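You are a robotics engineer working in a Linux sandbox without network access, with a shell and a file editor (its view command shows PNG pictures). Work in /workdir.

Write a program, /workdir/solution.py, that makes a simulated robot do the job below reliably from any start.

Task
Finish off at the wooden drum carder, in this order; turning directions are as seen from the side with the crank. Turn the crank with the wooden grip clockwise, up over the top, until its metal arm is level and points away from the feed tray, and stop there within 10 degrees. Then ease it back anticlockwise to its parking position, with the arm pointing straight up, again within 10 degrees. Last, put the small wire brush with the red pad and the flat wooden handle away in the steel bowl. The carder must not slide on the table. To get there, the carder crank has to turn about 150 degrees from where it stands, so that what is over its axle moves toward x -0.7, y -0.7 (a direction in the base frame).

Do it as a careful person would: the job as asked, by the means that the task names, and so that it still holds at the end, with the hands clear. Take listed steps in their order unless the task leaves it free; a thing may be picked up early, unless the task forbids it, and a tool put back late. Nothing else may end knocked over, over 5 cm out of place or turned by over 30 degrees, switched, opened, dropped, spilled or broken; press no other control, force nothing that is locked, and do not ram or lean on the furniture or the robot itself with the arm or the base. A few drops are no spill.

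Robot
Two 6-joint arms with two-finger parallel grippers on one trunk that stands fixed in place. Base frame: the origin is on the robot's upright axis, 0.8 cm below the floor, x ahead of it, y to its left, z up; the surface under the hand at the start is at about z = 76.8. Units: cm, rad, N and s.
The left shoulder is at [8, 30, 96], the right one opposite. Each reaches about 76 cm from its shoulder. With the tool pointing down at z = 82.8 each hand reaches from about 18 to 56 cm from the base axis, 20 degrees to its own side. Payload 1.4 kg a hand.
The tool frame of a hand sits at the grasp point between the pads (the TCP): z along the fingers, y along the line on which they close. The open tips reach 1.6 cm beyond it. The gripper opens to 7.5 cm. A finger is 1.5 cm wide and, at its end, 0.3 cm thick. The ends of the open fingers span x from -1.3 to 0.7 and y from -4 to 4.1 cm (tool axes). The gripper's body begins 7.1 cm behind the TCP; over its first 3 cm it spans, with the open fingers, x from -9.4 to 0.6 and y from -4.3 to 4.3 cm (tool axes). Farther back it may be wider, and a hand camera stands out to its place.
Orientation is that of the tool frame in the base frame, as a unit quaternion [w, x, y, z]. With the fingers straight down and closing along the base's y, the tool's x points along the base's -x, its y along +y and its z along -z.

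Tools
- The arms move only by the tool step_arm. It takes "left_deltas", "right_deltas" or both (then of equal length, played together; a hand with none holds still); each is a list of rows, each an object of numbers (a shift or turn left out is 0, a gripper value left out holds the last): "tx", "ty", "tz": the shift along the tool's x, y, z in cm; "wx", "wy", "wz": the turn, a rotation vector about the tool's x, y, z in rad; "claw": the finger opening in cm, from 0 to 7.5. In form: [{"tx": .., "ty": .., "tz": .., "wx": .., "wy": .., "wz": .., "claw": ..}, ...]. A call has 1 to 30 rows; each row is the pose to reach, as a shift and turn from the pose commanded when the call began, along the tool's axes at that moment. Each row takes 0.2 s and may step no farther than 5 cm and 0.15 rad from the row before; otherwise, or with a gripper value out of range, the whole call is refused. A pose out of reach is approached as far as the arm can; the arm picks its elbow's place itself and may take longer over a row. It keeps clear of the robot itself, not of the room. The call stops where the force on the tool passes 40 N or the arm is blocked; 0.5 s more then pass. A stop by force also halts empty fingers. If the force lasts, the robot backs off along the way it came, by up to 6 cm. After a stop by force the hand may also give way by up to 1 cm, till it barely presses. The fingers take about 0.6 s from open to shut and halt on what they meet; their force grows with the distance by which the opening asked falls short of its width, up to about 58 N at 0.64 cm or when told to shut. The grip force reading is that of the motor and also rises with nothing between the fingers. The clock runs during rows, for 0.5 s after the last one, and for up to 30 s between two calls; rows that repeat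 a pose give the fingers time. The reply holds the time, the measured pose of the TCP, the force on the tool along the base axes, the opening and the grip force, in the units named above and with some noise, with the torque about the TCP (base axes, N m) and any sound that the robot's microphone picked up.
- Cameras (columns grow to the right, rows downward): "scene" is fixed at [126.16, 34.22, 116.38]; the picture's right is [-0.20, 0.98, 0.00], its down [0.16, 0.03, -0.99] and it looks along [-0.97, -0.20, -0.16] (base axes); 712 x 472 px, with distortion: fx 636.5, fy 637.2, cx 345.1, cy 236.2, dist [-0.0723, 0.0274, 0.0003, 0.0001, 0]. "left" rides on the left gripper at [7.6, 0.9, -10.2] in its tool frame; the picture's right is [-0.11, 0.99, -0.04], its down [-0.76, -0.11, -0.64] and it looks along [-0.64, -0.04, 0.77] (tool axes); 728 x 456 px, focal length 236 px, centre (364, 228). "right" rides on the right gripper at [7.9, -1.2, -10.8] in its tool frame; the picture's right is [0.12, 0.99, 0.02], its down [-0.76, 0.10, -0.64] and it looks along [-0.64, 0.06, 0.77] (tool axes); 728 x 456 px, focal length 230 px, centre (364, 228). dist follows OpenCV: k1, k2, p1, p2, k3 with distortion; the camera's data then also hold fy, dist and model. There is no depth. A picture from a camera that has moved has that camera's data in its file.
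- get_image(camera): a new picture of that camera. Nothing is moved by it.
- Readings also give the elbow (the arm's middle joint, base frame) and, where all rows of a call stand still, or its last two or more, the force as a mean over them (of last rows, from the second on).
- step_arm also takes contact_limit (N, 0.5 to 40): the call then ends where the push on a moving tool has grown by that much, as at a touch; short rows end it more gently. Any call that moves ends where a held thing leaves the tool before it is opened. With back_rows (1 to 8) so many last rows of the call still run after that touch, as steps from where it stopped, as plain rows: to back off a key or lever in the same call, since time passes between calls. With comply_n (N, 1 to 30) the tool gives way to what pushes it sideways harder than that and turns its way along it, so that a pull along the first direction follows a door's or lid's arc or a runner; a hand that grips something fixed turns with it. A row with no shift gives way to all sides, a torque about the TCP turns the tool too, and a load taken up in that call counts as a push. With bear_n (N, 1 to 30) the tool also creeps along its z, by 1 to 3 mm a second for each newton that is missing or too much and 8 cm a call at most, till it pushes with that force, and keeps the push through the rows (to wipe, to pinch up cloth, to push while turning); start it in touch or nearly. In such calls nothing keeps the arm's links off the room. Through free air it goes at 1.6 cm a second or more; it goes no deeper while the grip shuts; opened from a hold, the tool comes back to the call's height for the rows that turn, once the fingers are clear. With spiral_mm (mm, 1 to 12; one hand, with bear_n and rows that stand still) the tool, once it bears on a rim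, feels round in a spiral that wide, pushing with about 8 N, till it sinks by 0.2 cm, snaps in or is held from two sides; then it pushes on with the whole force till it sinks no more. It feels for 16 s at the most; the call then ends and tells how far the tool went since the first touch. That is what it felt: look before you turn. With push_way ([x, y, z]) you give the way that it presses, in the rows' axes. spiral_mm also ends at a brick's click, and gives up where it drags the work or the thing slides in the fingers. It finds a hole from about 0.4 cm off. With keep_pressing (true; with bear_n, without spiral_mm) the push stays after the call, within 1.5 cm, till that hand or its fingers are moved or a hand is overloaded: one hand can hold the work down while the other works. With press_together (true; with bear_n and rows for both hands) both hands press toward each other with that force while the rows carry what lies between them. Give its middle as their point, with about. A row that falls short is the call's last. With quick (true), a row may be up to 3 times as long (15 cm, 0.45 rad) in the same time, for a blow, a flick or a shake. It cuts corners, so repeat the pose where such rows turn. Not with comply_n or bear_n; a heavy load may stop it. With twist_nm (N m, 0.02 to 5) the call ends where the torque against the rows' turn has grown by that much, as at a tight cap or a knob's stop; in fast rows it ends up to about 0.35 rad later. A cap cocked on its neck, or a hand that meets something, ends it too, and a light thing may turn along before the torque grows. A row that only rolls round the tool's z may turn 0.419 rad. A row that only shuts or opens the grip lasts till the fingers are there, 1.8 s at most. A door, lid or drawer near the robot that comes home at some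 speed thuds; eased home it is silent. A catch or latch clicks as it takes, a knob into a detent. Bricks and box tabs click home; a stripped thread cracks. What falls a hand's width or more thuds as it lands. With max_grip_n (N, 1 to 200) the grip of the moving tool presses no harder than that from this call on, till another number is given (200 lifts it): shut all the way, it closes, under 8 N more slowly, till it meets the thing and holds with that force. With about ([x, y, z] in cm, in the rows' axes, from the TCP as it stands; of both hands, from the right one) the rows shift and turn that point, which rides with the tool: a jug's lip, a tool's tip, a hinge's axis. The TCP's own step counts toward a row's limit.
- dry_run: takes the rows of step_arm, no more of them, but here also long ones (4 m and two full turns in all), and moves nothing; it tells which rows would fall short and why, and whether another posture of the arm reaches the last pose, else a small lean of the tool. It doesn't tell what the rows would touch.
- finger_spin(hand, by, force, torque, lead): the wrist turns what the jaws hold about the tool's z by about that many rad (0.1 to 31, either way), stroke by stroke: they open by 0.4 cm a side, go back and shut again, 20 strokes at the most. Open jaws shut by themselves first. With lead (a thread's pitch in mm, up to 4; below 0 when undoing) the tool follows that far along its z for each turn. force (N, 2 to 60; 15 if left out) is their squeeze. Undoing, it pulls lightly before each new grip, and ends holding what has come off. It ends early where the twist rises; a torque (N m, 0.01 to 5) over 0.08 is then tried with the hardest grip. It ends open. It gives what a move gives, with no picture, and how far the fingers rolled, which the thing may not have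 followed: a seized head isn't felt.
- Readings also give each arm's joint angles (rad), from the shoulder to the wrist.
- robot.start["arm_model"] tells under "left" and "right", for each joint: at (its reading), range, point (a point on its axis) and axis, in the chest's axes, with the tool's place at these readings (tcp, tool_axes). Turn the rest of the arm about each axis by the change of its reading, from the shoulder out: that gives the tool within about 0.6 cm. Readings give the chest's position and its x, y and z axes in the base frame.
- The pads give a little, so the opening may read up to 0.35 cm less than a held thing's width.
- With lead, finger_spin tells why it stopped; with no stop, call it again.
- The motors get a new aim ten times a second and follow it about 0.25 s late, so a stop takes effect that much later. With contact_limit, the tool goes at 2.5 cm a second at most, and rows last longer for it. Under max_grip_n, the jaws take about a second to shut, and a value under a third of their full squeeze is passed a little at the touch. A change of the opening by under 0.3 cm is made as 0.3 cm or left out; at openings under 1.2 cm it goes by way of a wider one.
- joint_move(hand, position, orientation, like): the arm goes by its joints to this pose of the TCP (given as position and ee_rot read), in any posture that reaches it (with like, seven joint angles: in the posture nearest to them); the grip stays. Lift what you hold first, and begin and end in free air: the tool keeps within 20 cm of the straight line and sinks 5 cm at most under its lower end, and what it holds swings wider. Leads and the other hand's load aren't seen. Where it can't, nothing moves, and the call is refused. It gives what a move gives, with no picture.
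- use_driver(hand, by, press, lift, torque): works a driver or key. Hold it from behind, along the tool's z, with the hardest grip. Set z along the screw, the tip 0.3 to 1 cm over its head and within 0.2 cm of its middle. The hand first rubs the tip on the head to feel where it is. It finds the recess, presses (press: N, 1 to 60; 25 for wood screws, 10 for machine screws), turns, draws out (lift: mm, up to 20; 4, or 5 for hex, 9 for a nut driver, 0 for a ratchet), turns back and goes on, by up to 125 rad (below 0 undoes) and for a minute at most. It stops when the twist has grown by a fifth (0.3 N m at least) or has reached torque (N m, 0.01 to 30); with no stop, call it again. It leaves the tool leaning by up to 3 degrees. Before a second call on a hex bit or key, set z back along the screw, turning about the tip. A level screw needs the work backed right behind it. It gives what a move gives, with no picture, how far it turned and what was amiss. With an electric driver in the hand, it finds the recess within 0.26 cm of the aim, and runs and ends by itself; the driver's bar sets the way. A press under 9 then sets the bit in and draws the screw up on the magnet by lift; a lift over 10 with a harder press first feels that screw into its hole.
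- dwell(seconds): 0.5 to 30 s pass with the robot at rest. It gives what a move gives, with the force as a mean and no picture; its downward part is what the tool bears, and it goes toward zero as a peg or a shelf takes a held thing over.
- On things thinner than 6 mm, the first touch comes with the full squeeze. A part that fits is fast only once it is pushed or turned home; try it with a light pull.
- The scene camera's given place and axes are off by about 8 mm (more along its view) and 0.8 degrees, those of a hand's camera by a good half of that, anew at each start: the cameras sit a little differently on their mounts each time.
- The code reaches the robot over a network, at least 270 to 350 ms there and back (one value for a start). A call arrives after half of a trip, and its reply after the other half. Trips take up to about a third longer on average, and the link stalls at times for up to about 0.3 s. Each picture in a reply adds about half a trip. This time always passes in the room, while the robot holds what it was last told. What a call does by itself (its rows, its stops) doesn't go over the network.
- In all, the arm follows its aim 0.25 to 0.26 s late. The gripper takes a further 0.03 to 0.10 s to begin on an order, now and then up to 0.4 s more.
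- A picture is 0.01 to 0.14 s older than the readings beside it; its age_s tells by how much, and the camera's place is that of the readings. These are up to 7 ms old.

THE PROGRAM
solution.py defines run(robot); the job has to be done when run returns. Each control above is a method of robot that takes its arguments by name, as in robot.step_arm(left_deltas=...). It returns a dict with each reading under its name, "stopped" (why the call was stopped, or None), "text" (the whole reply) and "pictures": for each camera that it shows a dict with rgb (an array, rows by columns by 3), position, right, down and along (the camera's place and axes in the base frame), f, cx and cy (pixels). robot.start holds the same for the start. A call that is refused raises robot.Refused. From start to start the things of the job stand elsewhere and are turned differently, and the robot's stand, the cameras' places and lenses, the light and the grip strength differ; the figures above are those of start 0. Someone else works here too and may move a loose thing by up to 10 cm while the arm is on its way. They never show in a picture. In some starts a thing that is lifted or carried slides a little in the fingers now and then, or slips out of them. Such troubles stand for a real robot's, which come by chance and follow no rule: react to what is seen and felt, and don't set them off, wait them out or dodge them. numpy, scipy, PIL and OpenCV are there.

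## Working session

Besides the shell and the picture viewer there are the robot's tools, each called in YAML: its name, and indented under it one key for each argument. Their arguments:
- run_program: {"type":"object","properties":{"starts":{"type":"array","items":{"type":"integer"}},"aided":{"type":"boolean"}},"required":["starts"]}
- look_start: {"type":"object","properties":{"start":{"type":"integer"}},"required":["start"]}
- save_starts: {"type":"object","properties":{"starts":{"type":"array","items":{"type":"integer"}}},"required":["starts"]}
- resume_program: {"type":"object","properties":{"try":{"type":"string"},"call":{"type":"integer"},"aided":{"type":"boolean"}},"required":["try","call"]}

Start 0 reads:
time_s: 0.0
left_position: [39.72, 29.7, 88.38]
left_ee_rot: [0.001, 0.004, 1.0, -0.004]
left_ft_force: [0.5, -0.2, 0.0]
left_torque: [0.0, -0.03, 0.04]
left_grip_width: 7.5
left_gripper_force: 0.1
left_joint angles: [0.005, 0.466, 0.0, 1.632, 1.042, 1.562, -0.003]
left_elbow: [19.91, 29.89, 119.61]
right_position: [39.86, -29.9, 88.41]
right_ee_rot: [0.003, -0.005, 1.0, -0.003]
right_ft_force: [0.0, -0.7, -0.4]
right_torque: [-0.01, -0.05, 0.0]
right_grip_width: 7.5
right_gripper_force: 0.1
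right_joint angles: [0.005, 0.468, 0.0, 1.628, 1.038, 1.576, -0.003]
right_elbow: [19.91, -29.87, 119.59]
chest position: [-0.01, -0.0, 96.0]
chest axes: [[1.0, 0.0, 0.0], [0.0, 1.0, 0.0], [0.0, 0.0, 1.0]]
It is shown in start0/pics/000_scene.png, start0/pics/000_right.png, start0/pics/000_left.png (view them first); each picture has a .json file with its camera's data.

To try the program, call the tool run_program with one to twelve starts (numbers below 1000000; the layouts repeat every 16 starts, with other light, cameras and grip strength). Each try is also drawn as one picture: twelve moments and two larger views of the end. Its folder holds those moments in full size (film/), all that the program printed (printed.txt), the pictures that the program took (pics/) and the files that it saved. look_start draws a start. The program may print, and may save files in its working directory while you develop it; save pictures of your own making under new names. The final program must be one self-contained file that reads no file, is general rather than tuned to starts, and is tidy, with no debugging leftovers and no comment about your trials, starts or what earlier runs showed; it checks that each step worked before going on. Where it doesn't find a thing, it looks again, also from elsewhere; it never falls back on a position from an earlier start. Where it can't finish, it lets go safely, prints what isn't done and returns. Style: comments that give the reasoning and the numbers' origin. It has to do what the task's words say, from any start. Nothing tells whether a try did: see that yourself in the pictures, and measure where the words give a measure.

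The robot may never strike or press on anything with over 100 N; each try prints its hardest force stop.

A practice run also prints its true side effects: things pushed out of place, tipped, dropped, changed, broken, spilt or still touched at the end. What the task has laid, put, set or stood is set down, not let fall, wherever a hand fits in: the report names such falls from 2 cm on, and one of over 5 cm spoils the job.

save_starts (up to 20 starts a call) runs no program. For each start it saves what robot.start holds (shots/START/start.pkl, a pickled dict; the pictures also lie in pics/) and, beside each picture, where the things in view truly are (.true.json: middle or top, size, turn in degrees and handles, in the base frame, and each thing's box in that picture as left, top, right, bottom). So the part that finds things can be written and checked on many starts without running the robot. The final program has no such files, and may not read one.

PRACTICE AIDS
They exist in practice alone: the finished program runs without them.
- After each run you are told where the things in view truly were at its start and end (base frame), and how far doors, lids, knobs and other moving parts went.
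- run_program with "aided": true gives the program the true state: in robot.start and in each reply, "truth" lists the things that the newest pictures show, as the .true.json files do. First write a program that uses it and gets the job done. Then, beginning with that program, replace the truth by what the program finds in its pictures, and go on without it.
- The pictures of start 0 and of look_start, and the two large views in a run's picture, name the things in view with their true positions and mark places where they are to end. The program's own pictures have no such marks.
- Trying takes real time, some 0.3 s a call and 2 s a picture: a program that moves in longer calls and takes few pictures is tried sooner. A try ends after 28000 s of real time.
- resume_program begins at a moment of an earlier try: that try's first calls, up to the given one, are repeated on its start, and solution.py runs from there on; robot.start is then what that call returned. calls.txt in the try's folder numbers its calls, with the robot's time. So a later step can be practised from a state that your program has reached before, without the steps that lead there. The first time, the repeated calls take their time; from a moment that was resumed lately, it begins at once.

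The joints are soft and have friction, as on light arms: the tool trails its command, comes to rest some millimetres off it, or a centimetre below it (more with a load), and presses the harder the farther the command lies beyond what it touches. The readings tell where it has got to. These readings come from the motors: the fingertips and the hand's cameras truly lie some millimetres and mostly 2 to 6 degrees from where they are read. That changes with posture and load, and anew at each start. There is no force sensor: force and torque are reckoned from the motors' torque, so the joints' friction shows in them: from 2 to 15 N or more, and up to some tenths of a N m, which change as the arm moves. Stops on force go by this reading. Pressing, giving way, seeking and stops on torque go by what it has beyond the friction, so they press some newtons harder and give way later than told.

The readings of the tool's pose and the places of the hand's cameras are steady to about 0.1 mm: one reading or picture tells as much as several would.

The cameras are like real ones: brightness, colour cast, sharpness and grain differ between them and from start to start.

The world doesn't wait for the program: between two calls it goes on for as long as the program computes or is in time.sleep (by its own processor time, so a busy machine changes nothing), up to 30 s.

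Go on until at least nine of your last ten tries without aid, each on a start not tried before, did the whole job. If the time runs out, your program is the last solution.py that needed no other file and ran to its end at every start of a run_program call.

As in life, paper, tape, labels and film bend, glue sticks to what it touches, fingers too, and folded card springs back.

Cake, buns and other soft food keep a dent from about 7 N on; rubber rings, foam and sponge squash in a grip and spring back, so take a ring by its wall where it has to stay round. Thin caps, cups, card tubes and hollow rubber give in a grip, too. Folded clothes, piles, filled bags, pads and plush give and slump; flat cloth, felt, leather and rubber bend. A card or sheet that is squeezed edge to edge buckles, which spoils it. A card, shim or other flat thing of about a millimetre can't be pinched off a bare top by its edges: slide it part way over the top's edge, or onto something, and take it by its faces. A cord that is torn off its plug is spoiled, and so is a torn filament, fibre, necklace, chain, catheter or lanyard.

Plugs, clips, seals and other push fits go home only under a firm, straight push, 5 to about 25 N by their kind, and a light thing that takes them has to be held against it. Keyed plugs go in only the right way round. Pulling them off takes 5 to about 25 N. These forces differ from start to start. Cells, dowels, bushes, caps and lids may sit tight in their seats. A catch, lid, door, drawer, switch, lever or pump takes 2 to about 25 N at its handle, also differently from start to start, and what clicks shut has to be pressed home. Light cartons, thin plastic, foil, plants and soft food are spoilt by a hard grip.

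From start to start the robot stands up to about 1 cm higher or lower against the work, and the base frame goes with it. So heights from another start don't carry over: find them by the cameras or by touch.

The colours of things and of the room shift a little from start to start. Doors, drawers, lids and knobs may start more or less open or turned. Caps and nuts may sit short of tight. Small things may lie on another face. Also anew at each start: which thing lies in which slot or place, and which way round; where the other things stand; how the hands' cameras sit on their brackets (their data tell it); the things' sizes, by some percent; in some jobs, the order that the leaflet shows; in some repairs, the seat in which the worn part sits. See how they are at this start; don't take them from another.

```bash
cd /workdir; ls -laR . | head -50; for f in start0/pics/*.json; do echo $f; cat $f; echo; done; nproc; free -g; python3 -c "import cv2,scipy,numpy;print(cv2.__version__,scipy.__version__,numpy.__version__)"; pip list 2>/dev/null
```

```text
.:
total 16
drwxr-xr-x  4 agent agent 4096 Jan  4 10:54 .
drwxr-xr-x 22 root  root  4096 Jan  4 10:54 ..
drwxr-xr-x  2 agent agent 4096 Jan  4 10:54 pics
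drwxr-xr-x  3 agent agent 4096 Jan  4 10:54 start0

./pics:
total 8
drwxr-xr-x 2 agent agent 4096 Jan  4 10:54 .
drwxr-xr-x 4 agent agent 4096 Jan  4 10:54 ..

./start0:
total 12
drwxr-xr-x 3 agent agent 4096 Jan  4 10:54 .
drwxr-xr-x 4 agent agent 4096 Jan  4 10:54 ..
drwxr-xr-x 2 agent agent 4096 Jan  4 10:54 pics

./start0/pics:
total 1312
drwxr-xr-x 2 agent agent   4096 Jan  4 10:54 .
drwxr-xr-x 3 agent agent   4096 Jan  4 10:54 ..
-rw-r--r-- 1 agent agent    194 Jan  1  1970 000_left.json
-rw-r--r-- 1 agent agent 471837 Jan  1  1970 000_left.png
-rw-r--r-- 1 agent agent    195 Jan  1  1970 000_right.json
-rw-r--r-- 1 agent agent 426083 Jan  1  1970 000_right.png
-rw-r--r-- 1 agent agent    275 Jan  1  1970 000_scene.json
-rw-r--r-- 1 agent agent 417752 Jan  1  1970 000_scene.png
start0/pics/000_left.json
{"position": [32.07, 30.78, 98.39], "right": [0.1213, 0.9922, 0.029], "down": [0.7555, -0.1112, 0.6456], "along": [0.6438, -0.0564, -0.7631], "f": 235.8, "cx": 364.0, "cy": 228.0, "age_s": 0.05}
start0/pics/000_right.json
{"position": [31.88, -31.1, 99.04], "right": [-0.1259, 0.9917, -0.0253], "down": [0.7526, 0.112, 0.6489], "along": [0.6463, 0.0626, -0.7604], "f": 229.5, "cx": 364.0, "cy": 228.0, "age_s": 0.044}
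start0/pics/000_scene.json
{"position": [126.16, 34.22, 116.38], "right": [-0.2013, 0.9795, 0.0], "down": [0.1598, 0.0328, -0.9866], "along": [-0.9664, -0.1986, -0.1631], "f": 636.5, "cx": 345.1, "cy": 236.2, "fy": 637.2, "dist": [-0.0723, 0.0274, 0.0003, 0.0001, 0], "model": "radial", "age_s": 0.076}
2
               total        used        free      shared  buff/cache   available
Mem:               3           0           3           0           0           3
Swap:              0           0           0
4.12.0 1.16.1 2.3.5
```

View /workdir/start0/pics/000_scene.png

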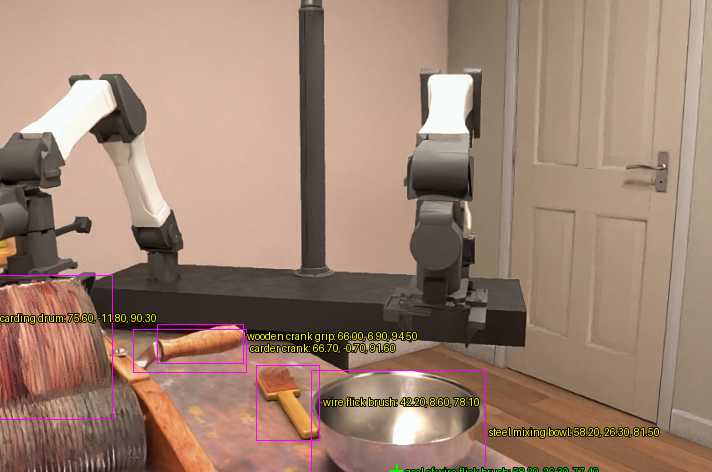

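View /workdir/start0/pics/000_right.png

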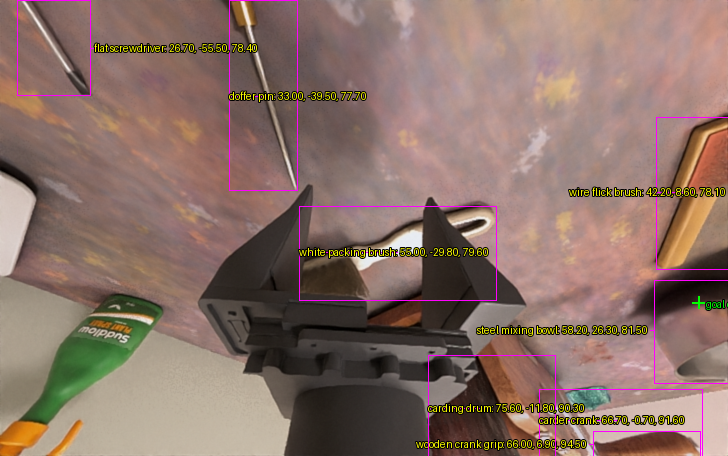

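View /workdir/start0/pics/000_left.png

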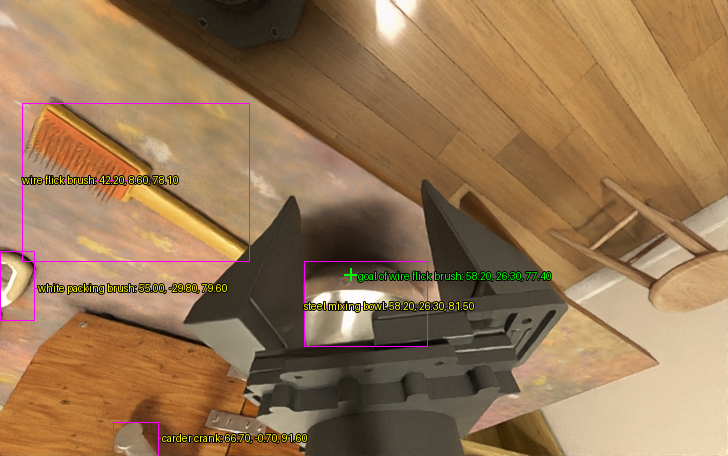

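save_starts:
  starts: [0,1,2,3,4,5,6,7,8,9,10,11,12,13,14,15,16,17,18,19]

```text
shots/0: start.pkl, pics/000_scene.true.json, pics/000_right.true.json, pics/000_left.true.json
shots/1: start.pkl, pics/000_scene.true.json, pics/000_right.true.json, pics/000_left.true.json
shots/2: start.pkl, pics/000_scene.true.json, pics/000_right.true.json, pics/000_left.true.json
shots/3: start.pkl, pics/000_scene.true.json, pics/000_right.true.json, pics/000_left.true.json
shots/4: start.pkl, pics/000_scene.true.json, pics/000_right.true.json, pics/000_left.true.json
shots/5: start.pkl, pics/000_scene.true.json, pics/000_right.true.json, pics/000_left.true.json
shots/6: start.pkl, pics/000_scene.true.json, pics/000_right.true.json, pics/000_left.true.json
shots/7: start.pkl, pics/000_scene.true.json, pics/000_right.true.json, pics/000_left.true.json
shots/8: start.pkl, pics/000_scene.true.json, pics/000_right.true.json, pics/000_left.true.json
shots/9: start.pkl, pics/000_scene.true.json, pics/000_right.true.json, pics/000_left.true.json
shots/10: start.pkl, pics/000_scene.true.json, pics/000_right.true.json, pics/000_left.true.json
shots/11: start.pkl, pics/000_scene.true.json, pics/000_right.true.json, pics/000_left.true.json
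shots/12: start.pkl, pics/000_scene.true.json, pics/000_right.true.json, pics/000_left.true.json
shots/13: start.pkl, pics/000_scene.true.json, pics/000_right.true.json, pics/000_left.true.json
shots/14: start.pkl, pics/000_scene.true.json, pics/000_right.true.json, pics/000_left.true.json
shots/15: start.pkl, pics/000_scene.true.json, pics/000_right.true.json, pics/000_left.true.json
shots/16: start.pkl, pics/000_scene.true.json, pics/000_right.true.json, pics/000_left.true.json
shots/17: start.pkl, pics/000_scene.true.json, pics/000_right.true.json, pics/000_left.true.json
shots/18: start.pkl, pics/000_scene.true.json, pics/000_right.true.json, pics/000_left.true.json
shots/19: start.pkl, pics/000_scene.true.json, pics/000_right.true.json, pics/000_left.true.json
```

```bash
cd /workdir; ls -R shots/0; cat shots/0/pics/*.true.json; python3 -c "
import pickle
d=pickle.load(open('shots/0/start.pkl','rb'))
for k,v in d.items():
    if k!='pictures': print(k,repr(v))
for c,p in d['pictures'].items():
    print(c,{k:(v if k!='rgb' else v.shape) for k,v in p.items()})
"
```

```text
shots/0:
pics
start.pkl

shots/0/pics:
000_left.json
000_left.png
000_left.true.json
000_right.json
000_right.png
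000_right.true.json
000_scene.json
000_scene.png
000_scene.true.json
{"time_s": 0.0, "things": [{"name": "carder crank", "centre": [66.7, -0.7, 91.6], "handles": [[66.2, 6.8, 94.5]], "moves": "turns", "axis": [0.73, -0.68, 0.0], "pivot": [65.2, -2.3, 90.3], "now": -100.0, "shut_open": [0.0, 360.0], "box": [113, 422, 158, 456]}, {"name": "wire flick brush", "centre": [42.2, 8.6, 78.1], "size": [21.5, 5.2, 2.7], "yaw": -148.0, "tilt": 0, "foot_top_z": [76.8, 79.5], "box": [22, 103, 249, 261]}, {"name": "steel mixing bowl", "centre": [58.2, 26.3, 81.5], "size": [19.5, 19.2, 9.4], "yaw": -148.0, "tilt": 0, "foot_top_z": [76.8, 86.2], "box": [304, 261, 427, 346]}, {"name": "doffer pin", "centre": [33.0, -39.5, 77.7], "size": [25.3, 2.7, 2.7], "yaw": 10.0, "tilt": 5, "foot_top_z": [75.5, 79.8]}, {"name": "white packing brush", "centre": [55.0, -29.8, 79.6], "size": [37.5, 5.1, 5.9], "yaw": -60.0, "tilt": 0, "foot_top_z": [76.6, 82.5], "box": [0, 251, 34, 320]}, {"name": "flat screwdriver", "centre": [26.7, -55.5, 78.4], "size": [22.4, 3.5, 3.2], "yaw": 4.0, "tilt": 0, "foot_top_z": [76.8, 80.0], "handles": [[20.4, -55.9, 78.4]]}, {"name": "wooden crank grip", "centre": [66.0, 6.9, 94.5], "moves": "turns", "axis": [0.73, -0.68, 0.0], "pivot": [66.5, 6.5, 94.5], "now": -0.0, "shut_open": [0.0, 360.0]}, {"name": "carding drum", "centre": [75.6, -11.8, 90.3], "moves": "turns", "axis": [0.73, -0.68, 0.0], "pivot": [75.4, -11.8, 90.3], "now": -100.0, "shut_open": [0.0, 360.0]}]}{"time_s": 0.0, "things": [{"name": "carder crank", "centre": [66.7, -0.7, 91.6], "handles": [[66.2, 6.8, 94.5]], "moves": "turns", "axis": [0.73, -0.68, 0.0], "pivot": [65.2, -2.3, 90.3], "now": -100.0, "shut_open": [0.0, 360.0], "box": [539, 389, 702, 456]}, {"name": "wire flick brush", "centre": [42.2, 8.6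, 78.1], "size": [21.5, 5.2, 2.7], "yaw": -148.0, "tilt": 0, "foot_top_z": [76.8, 79.5], "box": [656, 117, 728, 269]}, {"name": "steel mixing bowl", "centre": [58.2, 26.3, 81.5], "size": [19.5, 19.2, 9.4], "yaw": -148.0, "tilt": 0, "foot_top_z": [76.8, 86.2], "box": [654, 280, 728, 383]}, {"name": "doffer pin", "centre": [33.0, -39.5, 77.7], "size": [25.3, 2.7, 2.7], "yaw": 10.0, "tilt": 5, "foot_top_z": [75.5, 79.8], "box": [229, 0, 297, 190]}, {"name": "white packing brush", "centre": [55.0, -29.8, 79.6], "size": [37.5, 5.1, 5.9], "yaw": -60.0, "tilt": 0, "foot_top_z": [76.6, 82.5], "box": [299, 206, 496, 300]}, {"name": "flat screwdriver", "centre": [26.7, -55.5, 78.4], "size": [22.4, 3.5, 3.2], "yaw": 4.0, "tilt": 0, "foot_top_z": [76.8, 80.0], "handles": [[20.4, -55.9, 78.4]], "box": [17, 0, 90, 95]}, {"name": "wooden crank grip", "centre": [66.0, 6.9, 94.5], "moves": "turns", "axis": [0.73, -0.68, 0.0], "pivot": [66.5, 6.5, 94.5], "now": -0.0, "shut_open": [0.0, 360.0], "box": [593, 431, 700, 456]}, {"name": "carding drum", "centre": [75.6, -11.8, 90.3], "moves": "turns", "axis": [0.73, -0.68, 0.0], "pivot": [75.4, -11.8, 90.3], "now": -100.0, "shut_open": [0.0, 360.0], "box": [428, 355, 555, 456]}]}{"time_s": 0.0, "things": [{"name": "carder crank", "centre": [66.7, -0.7, 91.6], "handles": [[66.2, 6.8, 94.5]], "moves": "turns", "axis": [0.73, -0.68, 0.0], "pivot": [65.2, -2.3, 90.3], "now": -100.0, "shut_open": [0.0, 360.0], "box": [133, 329, 246, 372]}, {"name": "wire flick brush", "centre": [42.2, 8.6, 78.1], "size": [21.5, 5.2, 2.7], "yaw": -148.0, "tilt": 0, "foot_top_z": [76.8, 79.5], "box": [256, 365, 319, 440]}, {"name": "steel mixing bowl", "centre": [58.2, 26.3, 81.5], "size": [19.5, 19.2, 9.4], "yaw": -148.0, "tilt": 0, "foot_top_z": [76.8, 86.2], "box":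 [311, 370, 485, 489]}, {"name": "doffer pin", "centre": [33.0, -39.5, 77.7], "size": [25.3, 2.7, 2.7], "yaw": 10.0, "tilt": 5, "foot_top_z": [75.5, 79.8]}, {"name": "white packing brush", "centre": [55.0, -29.8, 79.6], "size": [37.5, 5.1, 5.9], "yaw": -60.0, "tilt": 0, "foot_top_z": [76.6, 82.5]}, {"name": "flat screwdriver", "centre": [26.7, -55.5, 78.4], "size": [22.4, 3.5, 3.2], "yaw": 4.0, "tilt": 0, "foot_top_z": [76.8, 80.0], "handles": [[20.4, -55.9, 78.4]]}, {"name": "wooden crank grip", "centre": [66.0, 6.9, 94.5], "moves": "turns", "axis": [0.73, -0.68, 0.0], "pivot": [66.5, 6.5, 94.5], "now": -0.0, "shut_open": [0.0, 360.0], "box": [157, 324, 243, 363]}, {"name": "carding drum", "centre": [75.6, -11.8, 90.3], "moves": "turns", "axis": [0.73, -0.68, 0.0], "pivot": [75.4, -11.8, 90.3], "now": -100.0, "shut_open": [0.0, 360.0], "box": [-28, 275, 112, 419]}]}stopped None
text 'time_s: 0.0\nleft_position: [39.72, 29.7, 88.38]\nleft_ee_rot: [0.001, 0.004, 1.0, -0.004]\nleft_ft_force: [0.5, -0.2, 0.0]\nleft_torque: [0.0, -0.03, 0.04]\nleft_grip_width: 7.5\nleft_gripper_force: 0.1\nleft_joint angles: [0.005, 0.466, 0.0, 1.632, 1.042, 1.562, -0.003]\nleft_elbow: [19.91, 29.89, 119.61]\nright_position: [39.86, -29.9, 88.41]\nright_ee_rot: [0.003, -0.005, 1.0, -0.003]\nright_ft_force: [0.0, -0.7, -0.4]\nright_torque: [-0.01, -0.05, 0.0]\nright_grip_width: 7.5\nright_gripper_force: 0.1\nright_joint angles: [0.005, 0.468, 0.0, 1.628, 1.038, 1.576, -0.003]\nright_elbow: [19.91, -29.87, 119.59]\nchest position: [-0.01, -0.0, 96.0]\nchest axes: [[1.0, 0.0, 0.0], [0.0, 1.0, 0.0], [0.0, 0.0, 1.0]]'
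time_s 0.0
left_position [39.72, 29.7, 88.38]
left_ee_rot [0.001, 0.004, 1.0, -0.004]
left_ft_force [0.5, -0.2, 0.0]
left_torque [0.0, -0.03, 0.04]
left_grip_width 7.5
left_gripper_force 0.1
left_joint angles [0.005, 0.466, 0.0, 1.632, 1.042, 1.562, -0.003]
left_elbow [19.91, 29.89, 119.61]
right_position [39.86, -29.9, 88.41]
right_ee_rot [0.003, -0.005, 1.0, -0.003]
right_ft_force [0.0, -0.7, -0.4]
right_torque [-0.01, -0.05, 0.0]
right_grip_width 7.5
right_gripper_force 0.1
right_joint angles [0.005, 0.468, 0.0, 1.628, 1.038, 1.576, -0.003]
right_elbow [19.91, -29.87, 119.59]
chest position [-0.01, -0.0, 96.0]
chest axes [[1.0, 0.0, 0.0], [0.0, 1.0, 0.0], [0.0, 0.0, 1.0]]
arm_model {'left': {'at': [0.00506, 0.4667, 0.0, 1.63153, 1.04196, 1.56277, -0.00384], 'range': [[-2.58309, 3.01942], [-1.53589, 2.05949], [0.0, 0.0], [0.03491, 3.05433], [-1.53589, 1.53589], [0.03491, 3.10669], [-2.05949, 2.05949]], 'point': [[6.0, 30.0, -4.09], [8.0, 29.99, 0.0], [8.0, 29.99, 0.0], [19.88, 29.93, 23.58], [44.07, 29.8, 16.43], [48.03, 29.79, 9.04], [44.08, 29.78, 5.5]], 'axis': [[0.0, 0.0, -1.0], [0.0051, 1.0, 0.0], [0.0, 0.0, 0.0], [0.0051, 1.0, 0.0], [0.0051, 1.0, 0.0], [1.0, -0.0051, 0.0014], [-0.0014, 0.0081, 1.0]], 'slides': [False, False, False, False, False, False, False], 'tcp': [39.7, 29.71, -7.61], 'tool_axes': [[-1.0, 0.009, -0.0014], [0.009, 0.9999, -0.008], [0.0014, -0.0081, -1.0]]}, 'right': {'at': [0.00541, 0.4674, 0.0, 1.62857, 1.03917, 1.57586, -0.00436], 'range': [[-2.58309, 3.01942], [-1.53589, 2.05949], [0.0, 0.0], [0.03491, 3.05433], [-1.53589, 1.53589], [0.03491, 3.10669], [-2.05949, 2.05949]], 'point': [[6.0, -30.0, -4.09], [8.0, -29.99, 0.0], [8.0, -29.99, 0.0], [19.89, -29.92, 23.57], [44.1, -29.79, 16.48], [48.1, -29.78, 9.11], [44.17, -29.81, 5.55]], 'axis':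 [[0.0, 0.0, 1.0], [-0.0053, 1.0, 0.0], [0.0, 0.0, 0.0], [-0.0053, 1.0, 0.0], [-0.0053, 1.0, 0.0], [-1.0, -0.0053, -0.0066], [0.0066, -0.005, -1.0]], 'slides': [False, False, False, False, False, False, False], 'tcp': [39.86, -29.92, -7.58], 'tool_axes': [[-0.9999, -0.0097, -0.0066], [-0.0097, 0.9999, -0.0051], [0.0066, -0.005, -1.0]]}}
scene {'position': array([126.16,  34.22, 116.38]), 'right': array([-0.2013,  0.9795,  0.    ]), 'down': array([ 0.1598,  0.0328, -0.9866]), 'along': array([-0.9664, -0.1986, -0.1631]), 'f': 636.5, 'cx': 345.1, 'cy': 236.2, 'fy': 637.2, 'dist': array([-0.0723,  0.0274,  0.0003,  0.0001,  0.    ]), 'model': 'radial', 'age_s': 0.076, 'rgb': (472, 712, 3)}
right {'position': array([ 31.88, -31.1 ,  99.04]), 'right': array([-0.1259,  0.9917, -0.0253]), 'down': array([0.7526, 0.112 , 0.6489]), 'along': array([ 0.6463,  0.0626, -0.7604]), 'f': 229.5, 'cx': 364.0, 'cy': 228.0, 'age_s': 0.044, 'rgb': (456, 728, 3)}
left {'position': array([32.07, 30.78, 98.39]), 'right': array([0.1213, 0.9922, 0.029 ]), 'down': array([ 0.7555, -0.1112,  0.6456]), 'along': array([ 0.6438, -0.0564, -0.7631]), 'f': 235.8, 'cx': 364.0, 'cy': 228.0, 'age_s': 0.05, 'rgb': (456, 728, 3)}
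```

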